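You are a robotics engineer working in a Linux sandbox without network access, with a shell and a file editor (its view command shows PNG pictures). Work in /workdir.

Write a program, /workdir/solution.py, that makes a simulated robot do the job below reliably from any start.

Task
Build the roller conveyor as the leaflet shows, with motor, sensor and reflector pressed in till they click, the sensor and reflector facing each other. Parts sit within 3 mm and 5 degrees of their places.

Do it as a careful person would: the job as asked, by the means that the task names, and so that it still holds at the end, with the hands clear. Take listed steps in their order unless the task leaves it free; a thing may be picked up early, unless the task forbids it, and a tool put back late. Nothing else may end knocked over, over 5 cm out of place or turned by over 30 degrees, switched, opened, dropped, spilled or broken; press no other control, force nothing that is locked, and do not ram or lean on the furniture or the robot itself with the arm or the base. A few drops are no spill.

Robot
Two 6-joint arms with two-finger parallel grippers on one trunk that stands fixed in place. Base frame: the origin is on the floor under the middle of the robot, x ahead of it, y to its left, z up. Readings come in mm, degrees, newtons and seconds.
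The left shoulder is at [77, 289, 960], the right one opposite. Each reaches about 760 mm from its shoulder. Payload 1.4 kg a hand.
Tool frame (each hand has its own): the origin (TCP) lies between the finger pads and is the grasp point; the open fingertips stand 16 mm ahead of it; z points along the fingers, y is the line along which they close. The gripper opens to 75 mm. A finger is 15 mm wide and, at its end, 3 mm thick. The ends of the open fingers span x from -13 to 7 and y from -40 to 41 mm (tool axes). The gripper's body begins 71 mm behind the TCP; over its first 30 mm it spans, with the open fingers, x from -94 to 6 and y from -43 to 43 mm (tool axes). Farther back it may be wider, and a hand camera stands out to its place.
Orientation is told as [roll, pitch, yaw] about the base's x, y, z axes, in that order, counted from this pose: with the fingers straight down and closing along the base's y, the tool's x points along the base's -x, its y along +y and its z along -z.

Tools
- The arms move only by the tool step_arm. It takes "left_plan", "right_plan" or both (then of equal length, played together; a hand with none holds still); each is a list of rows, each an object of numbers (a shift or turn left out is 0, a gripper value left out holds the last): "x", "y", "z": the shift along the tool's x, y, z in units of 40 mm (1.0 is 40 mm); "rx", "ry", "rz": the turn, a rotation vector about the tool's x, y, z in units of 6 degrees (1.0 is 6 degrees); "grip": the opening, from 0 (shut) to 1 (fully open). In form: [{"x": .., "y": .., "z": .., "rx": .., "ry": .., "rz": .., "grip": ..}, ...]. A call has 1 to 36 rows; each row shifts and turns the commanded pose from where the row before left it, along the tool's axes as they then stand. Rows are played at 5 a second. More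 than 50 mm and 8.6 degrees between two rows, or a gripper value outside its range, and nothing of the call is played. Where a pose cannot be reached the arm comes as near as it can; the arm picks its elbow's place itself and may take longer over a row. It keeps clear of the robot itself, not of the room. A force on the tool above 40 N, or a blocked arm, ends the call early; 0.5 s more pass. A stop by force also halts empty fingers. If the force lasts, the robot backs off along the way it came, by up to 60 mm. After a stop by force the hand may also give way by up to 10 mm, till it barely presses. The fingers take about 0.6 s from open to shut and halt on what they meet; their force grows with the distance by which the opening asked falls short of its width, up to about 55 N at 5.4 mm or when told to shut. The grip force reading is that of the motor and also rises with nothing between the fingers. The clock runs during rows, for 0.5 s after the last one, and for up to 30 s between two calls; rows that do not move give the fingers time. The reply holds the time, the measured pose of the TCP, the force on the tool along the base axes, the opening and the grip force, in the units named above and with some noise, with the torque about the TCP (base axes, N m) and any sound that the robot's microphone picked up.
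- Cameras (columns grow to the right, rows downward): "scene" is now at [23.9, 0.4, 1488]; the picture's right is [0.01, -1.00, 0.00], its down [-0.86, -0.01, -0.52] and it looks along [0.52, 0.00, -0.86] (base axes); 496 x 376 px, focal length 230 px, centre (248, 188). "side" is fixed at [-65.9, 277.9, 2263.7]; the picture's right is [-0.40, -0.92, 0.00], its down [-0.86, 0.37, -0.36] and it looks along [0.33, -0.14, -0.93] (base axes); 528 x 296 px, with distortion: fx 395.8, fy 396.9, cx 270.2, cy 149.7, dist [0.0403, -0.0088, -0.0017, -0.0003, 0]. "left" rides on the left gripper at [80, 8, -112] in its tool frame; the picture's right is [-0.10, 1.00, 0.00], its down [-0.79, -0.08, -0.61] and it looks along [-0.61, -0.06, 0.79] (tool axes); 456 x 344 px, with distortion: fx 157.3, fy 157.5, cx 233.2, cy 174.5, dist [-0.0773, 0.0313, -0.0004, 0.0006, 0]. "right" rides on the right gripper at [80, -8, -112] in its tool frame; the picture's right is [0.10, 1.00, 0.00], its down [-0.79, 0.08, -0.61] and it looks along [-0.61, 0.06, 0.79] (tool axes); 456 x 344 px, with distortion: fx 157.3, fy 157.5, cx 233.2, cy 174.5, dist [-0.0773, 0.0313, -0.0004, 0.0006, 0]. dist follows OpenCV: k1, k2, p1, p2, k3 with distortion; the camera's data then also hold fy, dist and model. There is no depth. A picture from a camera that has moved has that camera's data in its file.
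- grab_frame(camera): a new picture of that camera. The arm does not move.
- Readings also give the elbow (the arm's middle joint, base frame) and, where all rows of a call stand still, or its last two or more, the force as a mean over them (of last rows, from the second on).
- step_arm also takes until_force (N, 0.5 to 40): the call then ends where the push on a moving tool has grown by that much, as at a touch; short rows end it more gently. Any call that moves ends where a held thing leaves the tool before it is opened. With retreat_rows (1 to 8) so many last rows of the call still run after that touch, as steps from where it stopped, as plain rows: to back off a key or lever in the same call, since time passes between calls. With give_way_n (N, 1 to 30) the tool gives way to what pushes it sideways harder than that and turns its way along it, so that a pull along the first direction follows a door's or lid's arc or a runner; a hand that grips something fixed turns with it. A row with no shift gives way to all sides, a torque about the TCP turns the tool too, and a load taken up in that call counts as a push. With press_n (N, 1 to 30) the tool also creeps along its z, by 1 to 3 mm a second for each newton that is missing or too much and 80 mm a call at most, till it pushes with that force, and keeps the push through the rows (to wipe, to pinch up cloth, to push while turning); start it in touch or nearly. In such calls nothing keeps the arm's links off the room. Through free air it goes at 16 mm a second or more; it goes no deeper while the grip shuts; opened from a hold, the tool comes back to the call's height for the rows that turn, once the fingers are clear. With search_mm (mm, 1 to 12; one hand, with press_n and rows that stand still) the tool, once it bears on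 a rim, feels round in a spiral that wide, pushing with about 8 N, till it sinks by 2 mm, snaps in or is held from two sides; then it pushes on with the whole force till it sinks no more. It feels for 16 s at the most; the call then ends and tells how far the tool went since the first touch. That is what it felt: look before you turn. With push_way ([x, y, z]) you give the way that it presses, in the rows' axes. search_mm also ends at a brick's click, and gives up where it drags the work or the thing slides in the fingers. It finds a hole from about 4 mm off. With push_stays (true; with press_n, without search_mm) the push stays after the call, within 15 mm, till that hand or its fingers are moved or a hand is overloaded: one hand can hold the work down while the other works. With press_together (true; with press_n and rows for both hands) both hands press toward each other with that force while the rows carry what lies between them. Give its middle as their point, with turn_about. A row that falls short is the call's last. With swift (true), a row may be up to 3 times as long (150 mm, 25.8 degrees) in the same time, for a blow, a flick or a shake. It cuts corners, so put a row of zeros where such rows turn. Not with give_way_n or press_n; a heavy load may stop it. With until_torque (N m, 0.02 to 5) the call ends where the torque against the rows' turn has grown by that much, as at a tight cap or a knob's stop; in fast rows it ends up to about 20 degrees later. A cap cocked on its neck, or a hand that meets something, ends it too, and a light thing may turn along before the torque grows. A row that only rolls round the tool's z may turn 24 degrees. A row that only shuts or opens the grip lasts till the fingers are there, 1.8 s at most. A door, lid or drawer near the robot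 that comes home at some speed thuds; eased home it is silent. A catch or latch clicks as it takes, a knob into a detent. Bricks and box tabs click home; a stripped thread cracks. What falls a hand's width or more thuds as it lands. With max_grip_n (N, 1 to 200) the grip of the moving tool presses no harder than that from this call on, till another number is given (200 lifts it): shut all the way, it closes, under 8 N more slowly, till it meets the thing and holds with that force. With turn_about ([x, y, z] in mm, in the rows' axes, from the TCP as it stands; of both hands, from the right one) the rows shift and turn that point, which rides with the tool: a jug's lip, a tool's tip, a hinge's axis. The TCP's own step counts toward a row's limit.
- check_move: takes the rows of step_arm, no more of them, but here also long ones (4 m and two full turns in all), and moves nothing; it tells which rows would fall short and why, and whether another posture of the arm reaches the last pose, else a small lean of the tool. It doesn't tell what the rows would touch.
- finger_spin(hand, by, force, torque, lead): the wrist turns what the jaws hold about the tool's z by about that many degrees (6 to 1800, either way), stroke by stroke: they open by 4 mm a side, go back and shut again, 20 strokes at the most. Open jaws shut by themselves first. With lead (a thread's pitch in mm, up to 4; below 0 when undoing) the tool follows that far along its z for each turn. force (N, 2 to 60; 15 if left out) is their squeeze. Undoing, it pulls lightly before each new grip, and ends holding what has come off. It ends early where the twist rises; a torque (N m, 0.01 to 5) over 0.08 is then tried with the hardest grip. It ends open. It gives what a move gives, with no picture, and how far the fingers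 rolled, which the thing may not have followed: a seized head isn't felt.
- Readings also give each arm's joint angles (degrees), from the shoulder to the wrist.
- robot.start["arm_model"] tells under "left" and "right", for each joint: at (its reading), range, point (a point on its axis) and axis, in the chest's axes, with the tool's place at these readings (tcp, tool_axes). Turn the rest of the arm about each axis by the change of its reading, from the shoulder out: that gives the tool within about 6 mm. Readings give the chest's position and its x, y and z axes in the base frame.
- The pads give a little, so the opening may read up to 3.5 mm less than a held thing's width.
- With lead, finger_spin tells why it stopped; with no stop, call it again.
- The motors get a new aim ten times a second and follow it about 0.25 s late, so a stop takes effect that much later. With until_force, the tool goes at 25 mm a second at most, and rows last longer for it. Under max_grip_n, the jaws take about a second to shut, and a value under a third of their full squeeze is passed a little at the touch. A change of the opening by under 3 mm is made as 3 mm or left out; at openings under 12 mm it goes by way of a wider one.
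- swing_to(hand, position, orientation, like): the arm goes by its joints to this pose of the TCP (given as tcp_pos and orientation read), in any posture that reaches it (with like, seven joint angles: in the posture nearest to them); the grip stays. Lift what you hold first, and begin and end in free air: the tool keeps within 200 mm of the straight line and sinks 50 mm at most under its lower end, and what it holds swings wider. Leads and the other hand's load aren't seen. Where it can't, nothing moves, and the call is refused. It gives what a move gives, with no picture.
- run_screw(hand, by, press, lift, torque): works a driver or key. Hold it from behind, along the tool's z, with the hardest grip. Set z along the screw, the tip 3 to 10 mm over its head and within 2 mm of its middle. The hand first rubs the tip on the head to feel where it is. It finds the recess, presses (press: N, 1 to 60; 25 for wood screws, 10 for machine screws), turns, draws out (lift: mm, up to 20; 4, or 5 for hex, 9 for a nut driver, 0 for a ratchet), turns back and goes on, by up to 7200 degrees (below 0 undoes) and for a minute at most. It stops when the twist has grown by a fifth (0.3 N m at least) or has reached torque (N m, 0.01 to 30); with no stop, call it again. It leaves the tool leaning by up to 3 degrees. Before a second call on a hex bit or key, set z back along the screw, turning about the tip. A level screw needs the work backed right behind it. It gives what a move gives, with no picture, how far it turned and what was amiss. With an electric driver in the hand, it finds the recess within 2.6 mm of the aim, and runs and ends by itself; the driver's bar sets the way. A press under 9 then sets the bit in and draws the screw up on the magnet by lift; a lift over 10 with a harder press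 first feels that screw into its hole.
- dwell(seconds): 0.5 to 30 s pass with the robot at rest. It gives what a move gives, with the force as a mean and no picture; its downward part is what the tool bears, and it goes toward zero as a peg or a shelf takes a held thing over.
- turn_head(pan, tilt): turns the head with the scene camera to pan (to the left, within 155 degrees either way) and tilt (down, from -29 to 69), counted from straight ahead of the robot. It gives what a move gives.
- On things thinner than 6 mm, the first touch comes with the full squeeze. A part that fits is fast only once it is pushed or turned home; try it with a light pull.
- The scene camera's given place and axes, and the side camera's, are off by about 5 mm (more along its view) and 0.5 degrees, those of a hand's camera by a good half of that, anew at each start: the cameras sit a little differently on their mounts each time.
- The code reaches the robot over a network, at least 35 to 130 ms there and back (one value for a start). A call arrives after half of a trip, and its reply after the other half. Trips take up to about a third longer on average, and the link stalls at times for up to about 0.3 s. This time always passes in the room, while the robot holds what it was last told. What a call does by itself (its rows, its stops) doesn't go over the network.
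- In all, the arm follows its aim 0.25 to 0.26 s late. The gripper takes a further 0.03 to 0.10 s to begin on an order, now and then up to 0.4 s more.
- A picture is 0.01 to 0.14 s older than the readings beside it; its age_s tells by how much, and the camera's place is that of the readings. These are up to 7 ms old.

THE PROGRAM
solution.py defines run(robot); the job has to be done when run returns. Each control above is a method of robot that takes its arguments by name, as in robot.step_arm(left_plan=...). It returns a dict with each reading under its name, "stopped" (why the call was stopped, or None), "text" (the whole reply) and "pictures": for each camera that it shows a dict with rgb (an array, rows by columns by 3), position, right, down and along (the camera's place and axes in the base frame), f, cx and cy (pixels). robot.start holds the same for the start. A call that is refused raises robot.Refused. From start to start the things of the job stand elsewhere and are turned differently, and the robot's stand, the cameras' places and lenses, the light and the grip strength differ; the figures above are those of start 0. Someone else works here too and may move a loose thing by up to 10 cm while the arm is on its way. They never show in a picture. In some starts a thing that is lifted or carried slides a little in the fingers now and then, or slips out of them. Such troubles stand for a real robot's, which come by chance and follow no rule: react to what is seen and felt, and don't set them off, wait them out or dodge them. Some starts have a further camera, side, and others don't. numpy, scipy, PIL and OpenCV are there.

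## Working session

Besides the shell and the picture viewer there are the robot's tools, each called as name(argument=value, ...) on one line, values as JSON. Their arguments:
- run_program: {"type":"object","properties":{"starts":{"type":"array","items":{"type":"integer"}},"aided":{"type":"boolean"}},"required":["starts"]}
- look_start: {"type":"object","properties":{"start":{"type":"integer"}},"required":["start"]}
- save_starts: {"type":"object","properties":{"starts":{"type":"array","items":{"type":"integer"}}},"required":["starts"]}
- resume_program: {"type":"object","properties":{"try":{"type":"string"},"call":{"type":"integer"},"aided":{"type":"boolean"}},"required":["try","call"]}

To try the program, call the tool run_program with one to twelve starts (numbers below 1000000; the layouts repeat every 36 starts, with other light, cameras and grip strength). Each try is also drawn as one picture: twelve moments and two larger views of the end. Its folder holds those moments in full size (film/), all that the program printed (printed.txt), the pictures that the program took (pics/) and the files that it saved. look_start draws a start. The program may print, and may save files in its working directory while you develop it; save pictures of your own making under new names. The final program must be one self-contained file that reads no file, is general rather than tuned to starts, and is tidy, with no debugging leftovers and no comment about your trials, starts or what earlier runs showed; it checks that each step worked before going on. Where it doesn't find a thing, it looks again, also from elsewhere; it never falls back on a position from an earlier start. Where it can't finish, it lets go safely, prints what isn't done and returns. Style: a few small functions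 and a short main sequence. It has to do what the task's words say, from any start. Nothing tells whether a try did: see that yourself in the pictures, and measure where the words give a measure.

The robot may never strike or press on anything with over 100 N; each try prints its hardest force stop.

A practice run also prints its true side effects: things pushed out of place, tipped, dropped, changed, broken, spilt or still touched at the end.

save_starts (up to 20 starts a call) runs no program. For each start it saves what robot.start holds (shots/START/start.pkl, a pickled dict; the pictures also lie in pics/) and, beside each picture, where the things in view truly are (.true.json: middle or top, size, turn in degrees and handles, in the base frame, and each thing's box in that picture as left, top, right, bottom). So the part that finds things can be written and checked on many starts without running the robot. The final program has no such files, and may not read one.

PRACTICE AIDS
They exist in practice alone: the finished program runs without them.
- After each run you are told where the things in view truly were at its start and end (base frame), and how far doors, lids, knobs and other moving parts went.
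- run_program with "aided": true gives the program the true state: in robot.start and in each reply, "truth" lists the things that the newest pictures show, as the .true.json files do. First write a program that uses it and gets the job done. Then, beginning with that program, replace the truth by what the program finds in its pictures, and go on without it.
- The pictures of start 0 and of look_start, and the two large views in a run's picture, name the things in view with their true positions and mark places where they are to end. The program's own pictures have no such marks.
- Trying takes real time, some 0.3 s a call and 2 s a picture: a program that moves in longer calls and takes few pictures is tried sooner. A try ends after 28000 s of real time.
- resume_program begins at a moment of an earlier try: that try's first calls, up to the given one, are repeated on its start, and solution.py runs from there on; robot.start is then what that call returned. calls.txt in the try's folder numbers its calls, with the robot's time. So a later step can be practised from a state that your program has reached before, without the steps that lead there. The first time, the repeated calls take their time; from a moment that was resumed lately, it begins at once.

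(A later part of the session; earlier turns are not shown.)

```bash
cd /workdir; sed -n 1,300p src/p9_work.py
```

```text
# ---------------------------------------------------------------- handling the parts

Step = namedtuple('Step', 'kind seat entries tilt')      # entries: the heights over its seat at which a part may catch
STEPS = ([Step(MOTOR, flat(-80, 0, 0, 90), [4.6], 9)]
         + [Step(FRAME, flat(0, 46, 0, 0), [34, 12.6], 0), Step(FRAME, flat(0, -46, 0, 180), [12.6], 0)]
         + [Step(ROLLER if x > -80 else DRIVE_ROLLER, flat(x, 0, 45, 90), [24.3, 15], 8) for x in SLOTS]
         + [Step(RAIL, flat(0, y, 58.1, 0), [11.5], 0) for y in (46, -46)]
         + [Step(STOP, flat(106, 0, 26.3, 90), [32, 17], 8),
            Step(SENSOR, flat(40, -88, 0, 90), [12.2], 7), Step(REFLECTOR, flat(40, 88, 0, -90), [12.2], 7)])
HOVER = 50                               # the height over its seat at which a part is clear of all
CLICKING = MOTOR, *POSTS
ATTEMPTS = 4
AWKWARD = 24                             # a grasp that costs more is worth some preparation


def seats_of(cell, step):
    """The poses in which a part is at home. Those that rest on the frames follow the frames' play."""
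    seat = cell.bed.pose @ step.seat
    plays = [untwist(inv(seat) @ t.pose @ inv(cell.bed.pose @ t.seat) @ seat) for t in cell.assembly
             if t.kind is FRAME and step.seat[2, 3] > 0 and abs(t.seat[1, 3] - step.seat[1, 3]) < 50]
    if plays:
        seat = seat @ twist(np.mean(plays, 0) * [1, 1, 0, 0, 0, 1])
    rolls = LEANS if step.kind in ROLLERS else [0]
    return np.array([seat @ turn('z', 180 * half) @ turn('x', roll) for half in {0, step.kind.half_turn} for roll in rolls])


def plan_for(cell, part, step):
    return Plan(cell, part, seats_of(cell, step), step.entries[0] + 8)


def hover_over(arm, tool, least, opening, things):
    """Travel to the lowest pose over this one that leaves room all round."""
    poses = np.array([arm.over(tool, height) for height in np.linspace(least, 160, 5)])
    room = arm.room(arm.joints_for(poses), opening, things)
    arm.travel(poses[np.minimum(room, 12).argmax()], things, None if arm.load else opening)


def lower(arm, tool, height, bend=None):
    """Move straight to a height over a tool pose."""
    arm.glide([arm.over(tool, h) for h in np.linspace(arm.pose[2, 3] - tool[2, 3], height, 4)[1:]], bend)


def side_places(cell, part, wanted):
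    """Places on the table for a part that is in the way, and how much each would still be in the way of these parts."""
    places = free_places(part, cell.besides(part), cell.rim)
    apart = np.min([norm(places[:, :3, 3] - t.middle, axis=1) for t in wanted] + [np.full(len(places), 240)], 0)
    return places, (240 - apart) / 5


def make_room(cell, plan, take):
    """If a part is awkward to get at, see whether a neighbour had better be moved first. Return a part and its grasp."""
    options = [(take.cost, plan.part, take)]
    for other in cell.besides(plan.part, *cell.assembly):
        if take.cost > AWKWARD and other.kind in STOCK and other.kind.grips is not None and norm(other.middle - plan.part.middle) < 250:
            eased = plan.take(other).cost + 4 + 8 * (other.kind in POSTS)
            if eased < take.cost:
                places, cost = side_places(cell, other, [plan.part])
                after = put_costs(cell.arms, other.kind, places, cell.besides(other)) + cost[:, None, None]
                removal = best_take(cell.arms, other, after.min(0, initial=np.inf), cell.besides(other))
                options.append((eased + removal.cost / 2, other, removal))
    note('room', [o[0] for o in options], [o[1].kind.name for o in options])  #dbg
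    return min(options, key=lambda option: option[0])[1:]


def choose(cell, step):
    """Take a close look at the handiest part for a step, and plan what to grasp and how."""
    parts = cell.loose(step.kind)
    parts = [t for t in parts if lies_on(cell.bed, t.middle)] or parts
    seated = plan_for(cell, parts[0], step).seated
    takes = [best_take(cell.arms, t, np.minimum(seated, REGRASP + 3), cell.besides(t)) for t in parts]
    part, take = min(zip(parts, takes), key=lambda pair: pair[1].cost)
    cell.look_at(take.arm, part.spots(), 170 + part.kind.shape.radius / 2, (0, 35, -35)[cell.mishaps % 3], part)
    cell.complete(step.kind)
    if part not in cell.things:
        raise Trouble(f'the {part.kind.name} is not where it was')
    plan = plan_for(cell, part, step)
    part, take = make_room(cell, plan, plan.take())
    note('take', part.kind.name, take.cost, take.arm.side, take.grasp, take.opening)  #dbg
    if take.tool is None:
        raise Trouble(f'no way to grasp the {part.kind.name}')
    return part, take


def close_in(cell, arm, part, take):
    """Bring the open fingers round a part, looking as the hand comes down."""
    expected, planned = part.pose, inv(part.pose) @ take.tool
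    hover_over(arm, take.tool, 65, take.opening, cell.things)
    views = [cell.look(arm)]
    cell.refresh(views[0], part)
    if not part.sure or norm(apply(part.pose, part.kind.shape.corners) - apply(expected, part.kind.shape.corners), axis=1).max() > 22:
        raise Trouble(f'the {part.kind.name} is not where it was')
    for height in (30, 0):
        tool = part.pose @ planned
        lower(arm, tool, height)
        if gap(arm.pose, arm.over(tool, height))[0] > 22:
            raise Trouble(f'something is in the way to the {part.kind.name}')
        arm.settle(arm.over(tool, height), 2.2)
        views.append(cell.look(arm))
        for some in (views[-1:], views):
            found = fit(some, [part], shift(*part.middle), (3, 3, 2, 0.5, 0.5, 3), COARSE[2:], cell.besides(part), wary=len(some) > 1)
            note('close', height, found.quality, found.size, untwist(shift(*-part.middle) @ found.motion @ shift(*part.middle)), view=(views[-1], [part]) if len(some) == 1 else None)  #dbg
            if found.quality < 0.3:
                raise Trouble(f'the {part.kind.name} is not where it was')
        part.pose = found.motion @ part.pose
    if orient(views[-1], part, cell.besides(part)):
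        raise Trouble(f'the {part.kind.name} lies another way round')
    tool = part.pose @ planned
    arm.settle(tool, 2)
    return tool


def pick(cell, part, take):
    """Grasp a part, lift it, and see how it sits in the fingers."""
    arm, kind = cell.use(take.arm), part.kind
    part.failed.append(take.grasp)
    tool = close_in(cell, arm, part, take)
    for attempt in range(3):
        slack = untwist(inv(arm.pose) @ tool) * [1, 0, 1, 0, 1, 0]
        arm.grip(0)
        note('gripped', arm.width, kind.widths[take.grasp], arm.miss(tool, tool[:3, 3]))  #dbg
        if -5 < arm.width - kind.widths[take.grasp] < 2:
            break
        arm.grip(take.opening)
        if attempt or norm(untwist(inv(tool) @ part.pose @ kind.grips[take.grasp])[3:]) < 0.1:
            arm.dip(-3, tool[:3, 3])
    else:
        raise Trouble(f'the {kind.name} is not in the fingers as it should be')
    arm.grasp = part.failed.pop()
    cell.things.remove(part)
    arm.load, arm.hold = part, twist(slack) @ inv(kind.grips[take.grasp])
    arm.rise(45)
    sight_load(arm, [cell.look(arm)], cell.things, 1.5)
    return arm


def refit(views, part, starts, frame, leeway, others):
    """Fit a part from several poses, the likeliest first. Leave it in the best, and return that fit's quality."""
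    options = []
    for part.pose in starts:
        found = fit(views, [part], frame, leeway, COARSE[1:] + FINE[-1:], others, wary=True)
        part.pose = found.motion @ part.pose
        support = np.mean([colour_support(view, part, others) for view in views])
        options.append((found.quality + support - 0.09 * bool(options), found.quality, part.pose))
    _, quality, part.pose = max(options, key=lambda option: option[0])
    part.option = int(np.argmax([o[0] for o in options]))  #dbg
    return quality


def sight_load(arm, views, others, sideways, tool=None):
    """Measure how the part sits between the pads, where it may have slid down or swung round."""
    tool, part = arm.pose if tool is None else tool, arm.load
    frame = tool @ shift(z=PAD) @ turn('y', np.degrees(np.arctan2(-tool[2, 0], -tool[2, 2])))
    local, radius = inv(frame) @ tool @ arm.hold, part.kind.shape.radius
    slides = [*shift(z=np.arange(0, min(np.ptp(apply(local, part.kind.shape.corners)[:, 2]) / 2.5, 25), 4)),
              *turn('y', np.array([-450, 450]) / radius), *[shift(x) for x in (-10, 10, -20, 20) if abs(x) < radius / 5]]
    quality = refit(views, part, frame @ slides @ local, frame, (sideways, 0.7, 3, 0.7, 3, 0.7), others)
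    note('load', quality, part.option, untwist(inv(frame) @ part.pose @ inv(local)), arm.width, view=(views[0], [part]))  #dbg
    if quality < 0.25:
        raise Trouble(f'the {part.kind.name} does not show in the fingers')
    arm.hold = inv(tool) @ part.pose


def release(arm):
    arm.relax()
    arm.grip(opened(arm.width + 1.5, 4))
    arm.rise(50)


def let_go(cell, arm):
    cell.things.append(arm.load)
    arm.load = None
    release(arm)


def set_down(cell, arm, place):
    """Lower the held part onto the table till it touches, and let go."""
    hover_over(arm, place @ inv(arm.hold), 35, arm.width, cell.things)
    sight_load(arm, [cell.look(arm)], cell.things, 0.3)
    tool = place @ inv(arm.hold)
    lower(arm, tool, 6)
    arm.settle(shift(z=5) @ tool, 2, (40, 40, 50))
    for depth in (2, 6, 10):
        lower(arm, tool, -depth, 0)
        note('down', depth, arm.miss(tool, tool[:3, 3]))  #dbg
        if arm.pose[2, 3] > tool[2, 3] - depth + 3:
            break
    arm.load.pose = rested(arm.load.kind, place, [])
    let_go(cell, arm)


def put_aside(cell, arm, wanted=()):
    """Set the held part down where it is not in the way of the wanted ones."""
    places, cost = side_places(cell, arm.load, wanted)
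    cost += effort(arm, shift(z=3) @ places @ inv(arm.hold), opened(arm.width, 4), cell.things, 0)
    if not np.isfinite(cost).any():
        raise Trouble(f'no way to put the {arm.load.kind.name} down')
    set_down(cell, cell.use(arm), places[cost.argmin()])


def hand_over(cell, arm, plan):
    """Pass the held part to the other hand, which comes at it along its fingers."""
    part, other = arm.load, arm.partner
    pose, grasp = plan.meeting(arm)
    arm.travel(pose @ inv(arm.hold), cell.things)
    part.pose, grip = arm.held, part.kind.grips[grasp]
    other.travel(part.pose @ grip @ shift(z=-60), cell.things + [part], 50)
    for back in (25, 0):
        view = cell.look(other)
        quality = refit([view], part, [part.pose, *part.pose @ turn('x', [-10, 10])], part.pose @ grip, (6, 6, 6, 3, 3, 3), cell.things)
        note('offered', quality, untwist(inv(arm.held) @ part.pose), view=(view, [part]))  #dbg
        if quality < 0.25:
            raise Trouble(f'the {part.kind.name} does not show in the fingers')
        other.glide([part.pose @ grip @ shift(z=-back)])
        other.settle(part.pose @ grip @ shift(z=-back), 2.5)
    other.grip(0)
    note('taken', other.width)  #dbg
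    if abs(other.width - part.kind.widths[grasp]) > 3:
        giver, other, opening = other, arm, 50
    else:
        giver, opening = arm, opened(arm.width, 12)
        other.load, other.grasp, other.hold, arm.load = part, grasp, inv(grip), None
    giver.grip(opening)
    giver.glide(giver.pose @ shift(z=-np.array([20, 40, 60])))
    sight_load(cell.use(other), [cell.look(other)], cell.things, 4)


def watch(cell, arm, seat, slant):
    """Bring the other arm's camera to see the held part over its seat from the side. Return the arms that see it."""
    tools = shift(z=np.array([30, 10, 80])) @ seat @ inv(arm.hold)
    postures = [arm.joints, *np.where(np.isnan(arm.chain.solve(tools)), arm.joints, arm.chain.solve(tools))]
    part = Thing(arm.load.kind, tools[0] @ arm.hold)
    sight, things = part.middle - (tools[0] @ arm.mount)[:3, 3], [*cell.things, Thing(part.kind, arm.held)]
    for margin in (40, 20):
        pose, cost = viewpoint(arm.partner, part.spots(24), 215, things + [arm.body(postures, margin)],
                               cell.things + [arm.body(postures[1:2])], slant=slant, across=sight / norm(sight))
        eye = part.middle - (pose @ arm.partner.mount)[:3, 3]  #dbg
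        note('watch', cost, norm(eye), np.degrees(np.arccos(eye @ sight / norm(eye) / norm(sight))))  #dbg
        with contextlib.suppress(Trouble):
            if np.isfinite(cost):
                arm.partner.travel(pose, things, 75)
                return [arm, arm.partner]
    return [arm]


def sight_assembly(cell, arm, part):
    """A view that is set right by the assembly in it, and the motion from the arm's world to the true one."""
    view, assembly = cell.look(arm), cell.assembly
    found = fit([view], assembly, shift(*part.middle), (4, 4, 4, 1, 1, 1), COARSE[1:], [part, *cell.besides(part, *assembly)])
    note('view', found.quality, found.size, untwist(shift(*-part.middle) @ found.motion @ shift(*part.middle)))  #dbg
    if found.quality < 0.4:
        raise Trouble('the bed is not where it was')
    view.pose = inv(found.motion) @ view.pose
    return view, inv(found.motion)


def measure_play(cell, views, part):
    """Find how the frames stand and lean within the play of their pins."""
    for frame in [t for t in cell.assembly if t.kind is FRAME]:
        frame.pose = seat = cell.bed.pose @ frame.seat
        frame.pose = fit(views, [frame], seat, (1, 1, 0.1, 1, 0.1, 0.5), FINE, [part, *cell.besides(part, frame)]).motion @ seat


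class Fitting:
    """Puts the part that an arm holds into one of a step's seats."""

    def __init__(self, cell, arm, step, index):
        self.cell, self.arm, self.step, self.index = cell, arm, step, index
        self.part, self.seat, self.arms = arm.load, seats_of(cell, step)[index], [arm]
        self.attempt, arm.clicked = 0, False

    def locate(self):
        """Measure where the seat lies for this arm."""
        self.part.pose = self.arm.held
        view, motion = sight_assembly(self.cell, self.arm, self.part)
        self.seat = inv(motion) @ seats_of(self.cell, self.step)[self.index]
        note('bed', self.offset(), view=(view, [Thing(self.part.kind, motion @ self.arm.held)] + self.cell.assembly))  #dbg
        return view, motion

    def views(self):
        view, motion = self.locate()
        return [view] + [sight_assembly(self.cell, other, self.part)[0] for other in self.arms[1:]], motion

    def sight(self):
        """Measure the seat, and with both cameras the part in the fingers."""
        views, motion = self.views()
        measure_play(self.cell, views, self.part)
        sight_load(self.arm, views, self.cell.things, 3 if len(views) > 1 else 0.3, motion @ self.arm.pose)
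        self.seat = inv(motion) @ seats_of(self.cell, self.step)[self.index]
        note('both', self.offset(), view=(views[-1], [self.part] + self.cell.assembly))  #dbg

    def offset(self):  #dbg
        return untwist(inv(self.seat) @ self.arm.held)  #dbg
  #dbg
    def heights(self):
        """How far the part's corners are above their places."""
        corners = self.part.kind.shape.corners
        return apply(self.arm.held, corners)[:, 2] - apply(self.seat, corners)[:, 2]
```

```bash
cd /workdir; sed -n 301,588p src/p9_work.py
```

```text
    def dip(self, offset, entry, room):
        """Hold the part at an offset with some room over an entry, so that the shoulder alone swings it in, and do that."""
        arm, length = self.arm, self.part.kind.shape.corners[:, 0].max()
        for round_ in range(8):
            goal = shift(z=entry) @ self.seat @ offset
            joints, point = arm.joints_for(goal @ inv(arm.hold)), goal[:3, 3]
            way = arm.chain.levers(joints, point)[1, :3]
            over = arm.chain.pose(joints + SHOULDER * np.degrees(room / way[2]))
            if gap(arm.pose, over)[0] > 10:
                lower(arm, over, 0)
            elif not arm.nudge(over, point, 0.7 + 0.1 * round_, np.maximum(np.array([0.25, 0.25, 0.6]) * length, 15), way):
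                break
            (self.sight if self.attempt % 2 and round_ == 0 else self.locate)()
        note('aimed', arm.miss(over, point), way / way[2], round_)  #dbg
        arm.dip(self.heights().mean() - entry + 6, point)
        note('dipped', entry, self.offset())  #dbg

    def passed(self, entry):
        return self.heights().max() < entry - 2.5

    def easiest(self, offsets, entry, gains=0):
        """Which of some offsets over an entry suits the arm best; on later tries, the next best."""
        tools = shift(z=entry) @ self.seat @ offsets @ inv(self.arm.hold)
        cost = effort(self.arm, tools, self.arm.width, self.cell.things, 0) - gains
        note('easiest', cost)  #dbg
        return np.argsort(cost)[self.part.tries % max(1, (cost < cost.min() + 12).sum())]

    def lean_in(self, entry):
        """Dip one end of the part between the frames, slide it up to the frame at that end, and level it."""
        arm, roll, ends = self.arm, inv(flat(*self.seat[:3, 3], yaw_of(self.seat))) @ self.seat, np.array([[1], [-1]])
        offsets = inv(roll) @ shift(ends * [-4, 3.3, 2]) @ turn('y', ends * [1, 1, 0] * self.step.tilt) @ roll
        start, *onward = offsets[self.easiest(offsets[:, 0], entry)]
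        self.dip(start, entry + 6, 8)
        for offset, height in zip(onward, (entry - 1, entry - 8)):
            arm.glide([shift(z=height) @ self.seat @ offset @ inv(arm.hold)], 0, 0.5)
            note('leant', self.offset())  #dbg
        if not self.passed(entry - 1):
            arm.dip(5, self.seat[:3, 3])

    def drop_in(self):
        """Lower the part into its seat, on later tries a little aside."""
        arm, entries, turns = self.arm, self.step.entries, self.part.tries
        aside = np.array([np.cos(2.4 * turns), np.sin(2.4 * turns)]) * 0.7 * np.sqrt(turns // 2)
        for above, entry in zip([99] + entries, entries):
            if self.step.tilt and entry == entries[0]:
                self.lean_in(entry)
                self.locate()
                along = (inv(self.seat) @ arm.held)[0, 3]
                aside[0] = along - np.clip(along, -1, 1)
            elif not self.passed(entry):
                self.dip(shift(*aside), entry, min(above - entry - 4, 8))
                self.locate()
            if not self.passed(entry):
                arm.rub(4)
                self.locate()
                note('rubbed', entry, self.offset())  #dbg
            if not self.passed(entry):
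                return False
        for _ in range(2):
            arm.push(arm.pressing((0, 0, -3)))
        self.centre()
        felt = self.heights()
        self.sight()
        heights = np.maximum(felt, self.heights())
        note('seated', felt.mean(), felt.max(), self.heights().mean(), self.heights().max())  #dbg
        return heights.mean() < 0.4 * entries[-1] and heights.max() < 0.6 * entries[-1]

    def centre(self):
        """Shift the seated part to the middle of its play. A frame that leans under it is stood up that way."""
        arm, home = self.arm, self.cell.bed.pose @ self.step.seat
        for round_ in range(4):
            views, motion = self.views()
            self.part.pose = home @ shift(*(inv(home) @ motion @ arm.held)[:2, 3])
            found = fit(views, [self.part], home, (3, 1, 0.5, 0.1, 0.3, 0.5), FINE, self.cell.things)
            off = (inv(home) @ found.motion @ self.part.pose)[:2, 3]
            note('centre', (inv(home) @ self.part.pose)[:2, 3], off, found.quality)  #dbg
            off *= np.abs(off) > (1.2, 2.2)
            if round_ == 3 or not off.any():
                return
            arm.relax()
            arm.nudge(shift(*[0, 0, 0.5] - home[:3, :2] @ off) @ arm.pose, home[:3, 3], 0, (30, 30, 30))

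    def slide_in(self):
        """Set the part's foot down with a corner in its socket, slide it into that corner, and stand it up."""
        arm, entry, corners = self.arm, self.step.entries[0], np.array([45, 135, 225, 315])
        offsets = turn('z', corners) @ shift(-6.5 if self.part.kind is MOTOR else -4) @ turn('y', self.step.tilt) @ turn('z', -corners)
        ways = (self.seat @ turn('z', corners))[:, :3, 0]
        best = self.easiest(offsets, entry, ways @ (self.seat[:3, 3] - arm.chain.base) / 125)
        self.dip(offsets[best], entry, 8)
        self.slide(ways[best])
        if norm(self.aside()) > 7:
            return False
        upright = untwist(inv(arm.held) @ shift(*arm.held[:3, 3] - self.seat[:3, 3]) @ self.seat)
        arm.glide([arm.held @ twist(share * upright) @ inv(arm.hold) for share in (0.33, 0.67, 1)],
                  arm.pressing(ways[best] - [0, 0, 3]), 0.8)
        note('upright', self.offset())  #dbg
        arm.push(arm.pressing((0, 0, -4)))
        self.locate()
        if self.heights().mean() > 0.6 * entry:
            arm.rub(4)
            self.locate()
        note('sunk', self.heights().min(), self.heights().max())  #dbg
        return self.heights().mean() < 2.5 + 0.3 * entry + self.attempt / 2 and norm(self.aside()) < 7

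    def aside(self):
        return (self.arm.held - self.seat)[:3, 3] * [1, 1, 0]

    def slide(self, way):
        """Slide the tilted part on the rim, towards the corner that lies this way, till it sinks."""
        arm, height = self.arm, self.heights().mean()
        for force in (1, 2, 3):
            heading = (3 * way - self.aside()) / norm(3 * way - self.aside())
            arm.glide([shift(*heading * mm) @ arm.pose for mm in (2, 4, 6)], arm.pressing(force * heading - [0, 0, 2.5]))
            note('slid', force, self.offset())  #dbg
            if self.aside() @ way > (-1.5 if self.heights().mean() < height - 2 else 1.5):
                return

    def press(self, point, *forces):
        """Press down with a point that rides with the tool, ever harder, till there is a click."""
        self.arms = [self.cell.use(self.arm)]
        for force in forces:
            with contextlib.suppress(Trouble):
                if not self.arm.clicked:
                    self.arm.push(self.arm.bend(np.array([0, 0, -force]), point))
                    note('press', force, self.offset())  #dbg

    def poke(self):
        """Press on the top of the part, which has been let go, with the shut fingers."""
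        arm, tips = self.arm, np.array([1, 0, 16.0])
        top = (self.seat @ shift(z=self.part.kind.shape.corners[:, 2].max()))[:3, 3]
        tool = shift(*top - (arm.pose @ shift(*tips))[:3, 3]) @ arm.pose
        arm.grip(0)
        lower(arm, tool, 9)
        arm.settle(shift(z=8) @ tool, 1.5)
        arm.dip(9, top)
        self.press(tips, 15, 21, 27)
        arm.relax()
        arm.rise(45)

    def insert(self):
        """Get the part in. Where it stays on a rim, lift it, look anew and try again."""
        arm = self.arm
        hover_over(arm, self.seat @ inv(arm.hold), HOVER, arm.width, self.cell.things)
        for self.attempt in range(ATTEMPTS):
            self.arms = watch(self.cell, arm, self.seat, (50, 20, 70)[self.attempt % 3])
            self.sight()
            if self.slide_in() if self.part.kind in CLICKING else self.drop_in():
                return
            self.part.tries += 1
            arm.relax()
            arm.rise(HOVER - self.heights().mean())
        raise Trouble(f'the {self.part.kind.name} does not go in')

    def check(self):
        """Measure the part that has been let go against the bed, and count it as fitted if it is at home."""
        cell, part, lift = self.cell, self.part, self.step.entries[-1]
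        part.pose = seat = seats_of(cell, self.step)[0]
        part.seat, views = inv(cell.bed.pose) @ seat, []
        for arm in self.arms:
            with contextlib.suppress(Trouble):
                views.append(sight_assembly(cell, arm, part)[0])
        slope = np.degrees(lift / part.kind.shape.corners[:, 0].max()) / 2
        starts = [seat, *shift(z=lift / 2) @ seat @ turn('y', [-slope, slope])]
        quality = refit(views, part, starts, seat, (2, 2, 2, 2, 2, 2), cell.besides(part)) if views else 1
        part.fitted = self.arm.clicked if part.kind in CLICKING else quality > 0.3 and distance(part.kind, part.pose, seat) < 7
        note('check', part.fitted, quality, getattr(part, 'option', 0), untwist(inv(seat) @ part.pose), view=(views[-1], [part] + cell.assembly) if views else None)  #dbg
        if part.fitted:
            part.pose = seat


def deliver(cell, arm, step):
    """Take the held part to its seat, or to a place on the table from which a better grasp leads there."""
    part, plan = arm.load, plan_for(cell, arm.load, step)
    tool, opening = inv(arm.hold), opened(arm.width, 4)
    direct = plan.seating(arm, tool, opening, 0) + 5 * part.failed.count(arm.grasp)
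    cell.use(arm)
    if direct.min() > REGRASP:
        places, onward, _ = plan.detours
        indirect = onward + effort(arm, shift(z=3) @ places @ tool, opening, cell.things, 0)
        note('detour', direct.min(), indirect.min(initial=999))  #dbg
        if (indirect < direct.min()).any():
            part.failed.append(arm.grasp)
            return set_down(cell, arm, places[indirect.argmin()])
    if np.isinf(direct.min()) and part.kind.falls:
        return hand_over(cell, arm, plan)
    if np.isinf(direct.min()):
        raise Trouble(f'no way to put the {part.kind.name} down')
    fitting = Fitting(cell, arm, step, direct.argmin())
    part.failed.append(arm.grasp)
    fitting.insert()
    if part.kind in CLICKING:
        fitting.press(arm.hold[:3, 3], 12, 18)
    let_go(cell, arm)
    if part.kind in CLICKING and not arm.clicked:
        fitting.poke()
    fitting.check()


def draw_nearer(cell, step):
    """If a seat lies at the end of the arms' reach, drag the bed a little nearer by one of its sockets."""
    bed, ways = cell.bed, shift(*np.r_[[(0, 0)], circle(0, 0, 28, 12)].T)
    tools = ways[:, None, None] @ seats_of(cell, step)[:, None] @ step.kind.grips
    cost = np.min([np.minimum(strain(arm.chain, arm.chain.solve(tools)) + step.kind.costs, 40)
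                   + norm(tools[..., :3, 3] - arm.chain.base, axis=-1) / 200 for arm in cell.arms], (0, 2, 3))
    cost[1:][clearance(moved(ways[1:] @ bed.pose, BED.balls), cell.besides(*cell.assembly), 0) < 15] = np.inf
    if cost[0] < 7 or cost.argmin() == 0:
        return
    way = ways[cost.argmin(), :3, 3]
    crosswise = 20 * (1 + (bed.pose @ BED.grips)[:, :3, 2] @ way / norm(way))      # the wrist bends under such a pull
    take = best_take(cell.arms, bed, (crosswise, crosswise), cell.besides(bed))
    note('draw', cost, take.cost, way)  #dbg
    if take.tool is not None:
        arm = cell.use(take.arm)
        hover_over(arm, take.tool, 40, take.opening, cell.things)
        tool = inv(sight_assembly(cell, arm, bed)[1]) @ take.tool
        lower(arm, tool, 0)
        arm.settle(tool, 2)
        arm.grip(0)
        for force in range(0, 22, 3):
            if abs(arm.width - BED.widths[0]) < 4 and (arm.pose - tool)[:3, 3] @ way < 0.8 * way @ way:
                arm.glide([shift(*way) @ tool], arm.bend(force * (0.8 * way / norm(way) + [0, 0, 0.6]), np.zeros(3)))
                note('drawn', force, arm.width, (arm.pose - tool)[:3, 3])  #dbg
        release(arm)
        cell.follow_bed()


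def recover(cell):
    """After a mishap: get the hands up, keep in them only what is really there, and see where the bed is."""
    for arm in cell.arms:
        if arm.load:
            arm.load.pose = arm.held
        if arm.pose[2, 3] < TABLE + 130:
            arm.bias, arm.lost = np.zeros(6), True
            arm.relax()
            if not arm.load and arm.width < 70:
                arm.grip(opened(arm.width, 5))
            arm.rise(60)
        if arm.load:
            arm.grip(0)
        if arm.load and arm.width < 1.5:
            cell.lose(arm.load)
            arm.load = None
    cell.follow_bed()


def install(cell, step):
    goal, shaken = len(cell.assembly) + 1, False
    for _ in range(12):
        try:
            if shaken:
                recover(cell)
            shaken, arm = False, next((arm for arm in cell.arms if arm.load), None)
            if not arm:
                cell.complete(step.kind)
                draw_nearer(cell, step)
                arm = pick(cell, *choose(cell, step))
            deliver(cell, arm, step) if arm.load.kind is step.kind else put_aside(cell, arm, cell.loose(step.kind))
        except Trouble as trouble:
            print('trying again:', trouble)
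            note('TROUBLE', trouble)  #dbg
            cell.mishaps, shaken = cell.mishaps + 1, True
        if len(cell.assembly) == goal:
            return
    raise Trouble(f'the {step.kind.name} is not in its place')


def put_away(cell):
    """Set down whatever is still in a hand, and park the arms."""
    for arm in [arm for arm in cell.arms if arm.load] * 3:
        with contextlib.suppress(Trouble):
            recover(cell)
            if arm.load:
                put_aside(cell, arm)
    for arm in cell.arms * 2:
        with contextlib.suppress(Trouble):
            cell.use(arm)


def run(robot):
    cell = Cell(robot)
    try:
        get_to_know(cell)
        for step in STEPS:
            install(cell, step)
        print('the conveyor is built')
    except Trouble as trouble:
        print('not finished:', trouble)
    put_away(cell)
```

```bash
cd /workdir; cat src/p4_plan.py
```

```text
# ---------------------------------------------------------------- where a hand can go

Bulk = namedtuple('Bulk', 'bulk')
FINGER = [(14.5, -7, 3), (8, -12, 4.3), (0, -16, 5.7), (-11, -24, 7.7), (-23, -35, 12.5), (-36, -49, 18), (-48, -72, 23)]
SWEPT = 6.0                                      # room, in mm, that the bulky parts of an arm keep


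def finger_balls(opening):
    """Balls [x, y, z, radius] that fill the fingers; FINGER holds their z, back edge and thickness."""
    balls = np.array([(x, side, z, thick / 2) for z, back, thick in FINGER for side in (-1, 1)
                      for x in np.linspace(back + thick / 2, 5.5 - thick / 2, int((5 - back) / max(thick, 7)) + 2)])
    balls = np.tile(balls, np.shape(opening) + (1, 1))
    balls[..., 1] *= np.expand_dims(opening, -1) / 2 + balls[..., 3]
    return balls


BODY_BALLS = np.array([(x, y, z, 13) for x in range(-84, 0, 20) for y in (-32, -11, 11, 32) for z in (-68, -92)]
                      + [(80, 0, -112, 20), (55, 0, -120, 14), (30, 0, -120, 14), (-44, 0, -130, 45)], float)
BULKY = 7 + len(BODY_BALLS)                      # so many of an arm's balls are not its fingers'


def moved(T, balls):
    centres = apply(T, balls[..., :3])
    return np.concatenate([centres, np.broadcast_to(balls[..., 3:], centres.shape[:-1] + (1,))], -1)


def arm_balls(chain, q, opening):
    """Balls that fill the arm from the elbow to the fingertips."""
    F = chain.frames(q)
    links = [moved(F[..., 2, :, :], np.array([(x, 0, 60.0, 45) for x in range(60, 250, 45)])),
             moved(F[..., 4, :, :], np.array([(0, 0, 0.0, 42), (45, 0, 0, 38)])), moved(F[..., 6, :, :], BODY_BALLS)]
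    links = np.concatenate(links, -2) + [0, 0, 0, SWEPT]
    return np.concatenate([links, moved(F[..., 6, :, :], finger_balls(opening))], -2)


def clearance(balls, things, floor=TABLE):
    """The least gap from each set of balls to the table and these things, if it is under 60 mm."""
    P, r = balls[..., :3].reshape(-1, 3), balls[..., 3].ravel()
    gaps = np.minimum(P[:, 2] - floor - r, 60)
    for thing in things:
        local, bulk = apply(inv(thing.pose), P), thing.kind.bulk
        reach = (np.abs(bulk[:, :3]) + bulk[:, 3:6] + bulk[:, 6:]).max(0)
        near = np.flatnonzero((np.abs(local) - reach).max(1) - r < gaps)
        for box in bulk:
            d = np.abs(local[near] - box[:3]) - box[3:6]
            gaps[near] = np.minimum(gaps[near], norm(np.maximum(d, 0), axis=1) + np.minimum(d.max(1), 0) - box[6] - r[near])
    return gaps.reshape(balls.shape[:-1]).min(-1)


def screened(eyes, points, things):
    """The share of these points that the things' bulk hides from each eye."""
    hidden = np.zeros((len(eyes), len(points)), bool)
    for thing in things:
        a, b = apply(inv(thing.pose), eyes)[:, None], apply(inv(thing.pose), points)
        for box in thing.kind.bulk:
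            t = np.array([(box[:3] + side * (box[3:6] + 0.8 * box[6]) - a) / (b - a + 1e-9) for side in (-1, 1)])
            hidden |= np.maximum(t.min(0).max(-1), 0) < np.minimum(t.max(0).min(-1), 0.98)
    return hidden.mean(1)


GUARDED = np.array([(91, 9, -122, 20, 0), (0, 18, -57, 24, 1), (-36, 0, -52, 53, 0), (-80, 21, -78, 37, 0), (-79, 4, -64, 38, 1),
                    (-1, -4, 9, 25, 1), (1, 7, -29, 24, 1), (-52, 0, -125, 47, 0)], float)      # balls; some ride on a finger
KEEP_OUT = Thing(Bulk(np.array([(0, 0, 827, 147, 430, 27, 0)])), np.eye(4))


def off_mount(arm, q, openings):
    """The gap between a hand and the robot's mount by the robot's own reckoning. It refuses to close that."""
    balls = GUARDED[:, :4] + np.multiply.outer(np.outer(openings / 2, GUARDED[:, 4]), [0, 1, 0, 0])
    return clearance(moved(arm.model.pose(arm.as_read(q)), np.hstack([balls, balls * [1, -1, 1, 1]])), [KEEP_OUT], 0)


def strain(chain, q):
    """Grows as joints come near their limits or the arm gets straight; infinite beyond."""
    low = np.maximum(chain.low + 5, [-100, -35, -66, -180, -70, -180])
    room = np.minimum(q - low, np.minimum(chain.high - 5, [100, 100, 80, 0, 70, 180]) - q)
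    cost = np.maximum(1 - room / [18, 18, 21, 18, 18, 18], 0) ** 2 @ [4, 4, 24, 4, 4, 4] + (q[..., 5] / 120) ** 2 / 2
    return np.where((room > 0).all(-1), cost, np.inf)


def effort(arm, poses, openings, things, safety=0.8, slope=0.62):
    """The cost of having the tool at these poses: strain, and nearness to things."""
    q = arm.chain.solve(poses).reshape(-1, 6)
    openings = np.broadcast_to(openings, poses.shape[:-2]).ravel()
    cost = strain(arm.chain, q)
    cost[np.abs(poses[..., 2, 1]).ravel() > slope] = np.inf      # one finger would be under the part
    reached = np.flatnonzero(np.isfinite(cost))
    shaky = [t for t in things if t.kind in (FRAME, STOP, *POSTS) and not t.fitted]
    for some in np.split(reached, range(500, len(reached), 500)):
        balls = arm_balls(arm.chain, q[some], openings[some])
        gaps = clearance(balls, things) - safety
        cost[some] += np.where(gaps > -3, 3 * np.maximum(1 - gaps / 4.2, 0) ** 2 - 12 * np.minimum(gaps, 0), np.inf)
        some, bulky = some[gaps > -3], balls[gaps > -3, :BULKY]
        way_down = np.hstack([bulky + [0, 0, height, 0] for height in (0, 30, 60)])
        cost[some] += 18 * np.maximum(1 - clearance(way_down, shaky, 0) / 22, 0) ** 2
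        some = some[(bulky[..., 0] - bulky[..., 3]).min(1) < 230]
        cost[some] += 14 * np.maximum(1 - off_mount(arm, q[some], openings[some]) / 15, 0) ** 2
    return cost.reshape(poses.shape[:-2])


# ---------------------------------------------------------------- which grasp takes a part to its place

REGRASP, HAND_OVER = 6.0, 30.0                   # the costs of setting a part down again and of passing it to the other hand

Take = namedtuple('Take', 'cost arm grasp tool opening')


def opened(width, margin):
    return np.minimum(width + 2 * margin, 75)


def best_take(arms, part, after, things):
    """The cheapest way to grasp the part, given what each arm and grasp will cost afterwards."""
    kind, best = part.kind, Take(np.inf, arms[0], 0, None, None)
    exact, fitted = part.pose @ kind.grips, [t for t in things if t.fitted and norm(t.middle - part.middle) < 250]
    pads = exact @ shift(z=PAD)
    about = flat(*pads[:, :3, 3].T, np.degrees(np.arctan2(pads[:, 0, 1], -pads[:, 1, 1])))
    drawbacks = kind.costs + 8 * screened((exact @ shift(80, 0, -112))[:, :3, 3], part.spots(), things)
    np.add.at(drawbacks, part.failed, 3)
    for lean, skew, extra in kind.slack:
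        tools = about @ turn('z', skew) @ turn('x', lean) @ inv(about) @ exact
        for (arm, later), (margin, penalty) in itertools.product(zip(arms, after), ((10, 0), (5, 1))):
            cost = later + drawbacks + extra + penalty
            worth = np.flatnonzero(cost < best.cost)
            wide = opened(kind.widths[worth], margin + abs(skew) / 3 + abs(lean) / 5)
            cost = cost[worth] + effort(arm, tools[worth], wide, things + [part])
            for opening in np.linspace(wide, kind.widths[worth], 4)[1:]:
                cost[clearance(moved(tools[worth], finger_balls(opening)), fitted, 0) < -2] = np.inf
            if (cost < best.cost).any():
                i = cost.argmin()
                best = Take(cost[i], arm, worth[i], tools[worth[i]], wide[i])
    return best


def put_costs(arms, kind, places, things):
    """The cost of letting go at each of these poses of the part, by place, arm and grasp."""
    return np.stack([effort(arm, places[:, None] @ kind.grips, opened(kind.widths, 4), things) for arm in arms], 1)


def free_places(part, things, rim):
    """Poses in which the part could be set down: for each turn and each strip of the table, where there is most room."""
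    x, y = np.moveaxis(np.mgrid[250:601:25, -475:575:25], 0, -1).reshape(-1, 7, 6, 2).swapaxes(0, 1).reshape(7, -1, 2).T
    planes, balls, places = Solid('table', rim[::20, :2], 0, 1).planes[:-2], part.kind.balls, [np.zeros((0, 4, 4))]
    rests = [r for r in part.kind.rests if r[2, 2] > 0.9 or r[2, 2] > part.pose[2, 2] - 0.5 and norm(r[2, :3] - part.pose[2, :3]) < 1.7]
    for rest, yaw in itertools.product(rests, range(0, 360, 30)):
        poses = flat(x, y, TABLE, yaw) @ rest
        spread = moved(poses, balls[::len(balls) // 24])
        room = clearance(spread, things, 0)
        inside = (planes[:, 3] - apply(poses, balls[::len(balls) // 12, :3]) @ planes[:, :3].T).min((-1, -2))
        worth = np.where((room > 18) & (inside > 35), room + np.minimum(inside, 80) / 4 - np.hypot(x - 370, y) / 8, -np.inf)
        places.append(poses[worth.argmax(0), np.arange(7)][np.isfinite(worth.max(0))])
    return np.concatenate(places)


class Plan:
    """What it costs to bring a part to one of its seats, from each way of holding it."""

    def __init__(self, cell, part, seats, entry):
        self.arms, self.things, self.rim = cell.arms, cell.besides(part), cell.rim
        self.part, self.seats, self.entry = part, seats, entry
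        grips, openings = part.kind.grips, opened(part.kind.widths, 4)
        self.seated = np.array([self.seating(arm, grips, openings).min(0) for arm in self.arms])

    def seating(self, arm, tools, openings, safety=0.8):
        """The cost of putting the part in, by seat and grasp."""
        poses = self.seats[:, None] @ tools
        above = arm.chain.solve(shift(z=self.entry) @ poses)
        loose = 4 * (openings > 50)      # held by its ends, a part may roll in the fingers
        return effort(arm, poses, openings, self.things, safety) + strain(arm.chain, above) / 2 + loose

    def detours(self):
        """Poses for letting go over the table, the cost of going on from each, and the cost of that way by grasp."""
        kind, spots = self.part.kind, free_places(self.part, self.things, self.rim)
        again = put_costs(self.arms, kind, spots, self.things) + kind.costs + REGRASP
        places = np.concatenate([spots @ tip for tip, _ in kind.tips])
        extra = np.repeat([cost for _, cost in kind.tips], len(spots))
        puts, held = put_costs(self.arms, kind, places, self.things), np.inf
        for _ in range(3):
            onward = np.tile((again + np.minimum(held, self.seated)).min((1, 2)), len(kind.tips)) + extra
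            held = (puts + onward[:, None, None]).min(0, initial=np.inf)
        return places, onward, held

    def take(self, without=None):
        """The grasp to begin with: one that also suits a seat, or else one that leads there by way of the table."""
        things = [t for t in self.things if t is not without]
        take = best_take(self.arms, self.part, self.seated, things)
        if take.cost > REGRASP + 3:
            take = best_take(self.arms, self.part, np.minimum(self.seated, self.detours[2]), things)
        if take.cost > HAND_OVER and self.part.kind.falls and self.part.pose[2, 2] < 0.9:
            take = min(take, best_take(self.arms, self.part, (HAND_OVER, HAND_OVER), things), key=lambda t: t.cost)
        return take

    def meeting(self, arm):
        """A pose in the air in which the other hand can best take the part from this one, and its grasp."""
        kind, other = self.part.kind, arm.partner
        x, y, z, yaw, roll = (v.ravel() for v in np.meshgrid((330, 420), (-90, 0, 90), (110, 170), range(0, 360, 20), (-55, -40, 40, 55)))
        poses = flat(x, y, TABLE + z, yaw) @ turn('x', roll)
        giving = effort(arm, poses @ inv(arm.hold), arm.width, self.things, 15, 0.85) + z / 60
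        giving[clearance(moved(poses, kind.balls[::4]), self.things) < 25] = np.inf
        onward = np.minimum(self.seated, self.detours[2])[self.arms.index(other)] + kind.costs
        useful, best = np.flatnonzero(np.isfinite(onward)), (np.inf, None, None)
        for i in np.argsort(giving)[:60]:
            if giving[i] < best[0]:
                tools, body = poses[i] @ kind.grips[useful], arm.body([arm.chain.solve(poses[i] @ inv(arm.hold))])
                cost = giving[i] + onward[useful] + effort(other, tools, 50, self.things, 15, 0.85)
                cost += strain(other.chain, other.chain.solve(tools @ shift(z=-60)))
                for j in np.flatnonzero(cost < best[0]):
                    room = clearance(arm_balls(other.chain, other.chain.solve(tools[j]), 50), [body], 0)
                    best = min(best, (cost[j] + 40 * (1 - room / 60) ** 2, i, useful[j]))
        note('meeting', best[0])  #dbg
        if np.isinf(best[0]):
            raise Trouble(f'no way to pass the {kind.name} to the other hand')
        return poses[best[1]], best[2]
```

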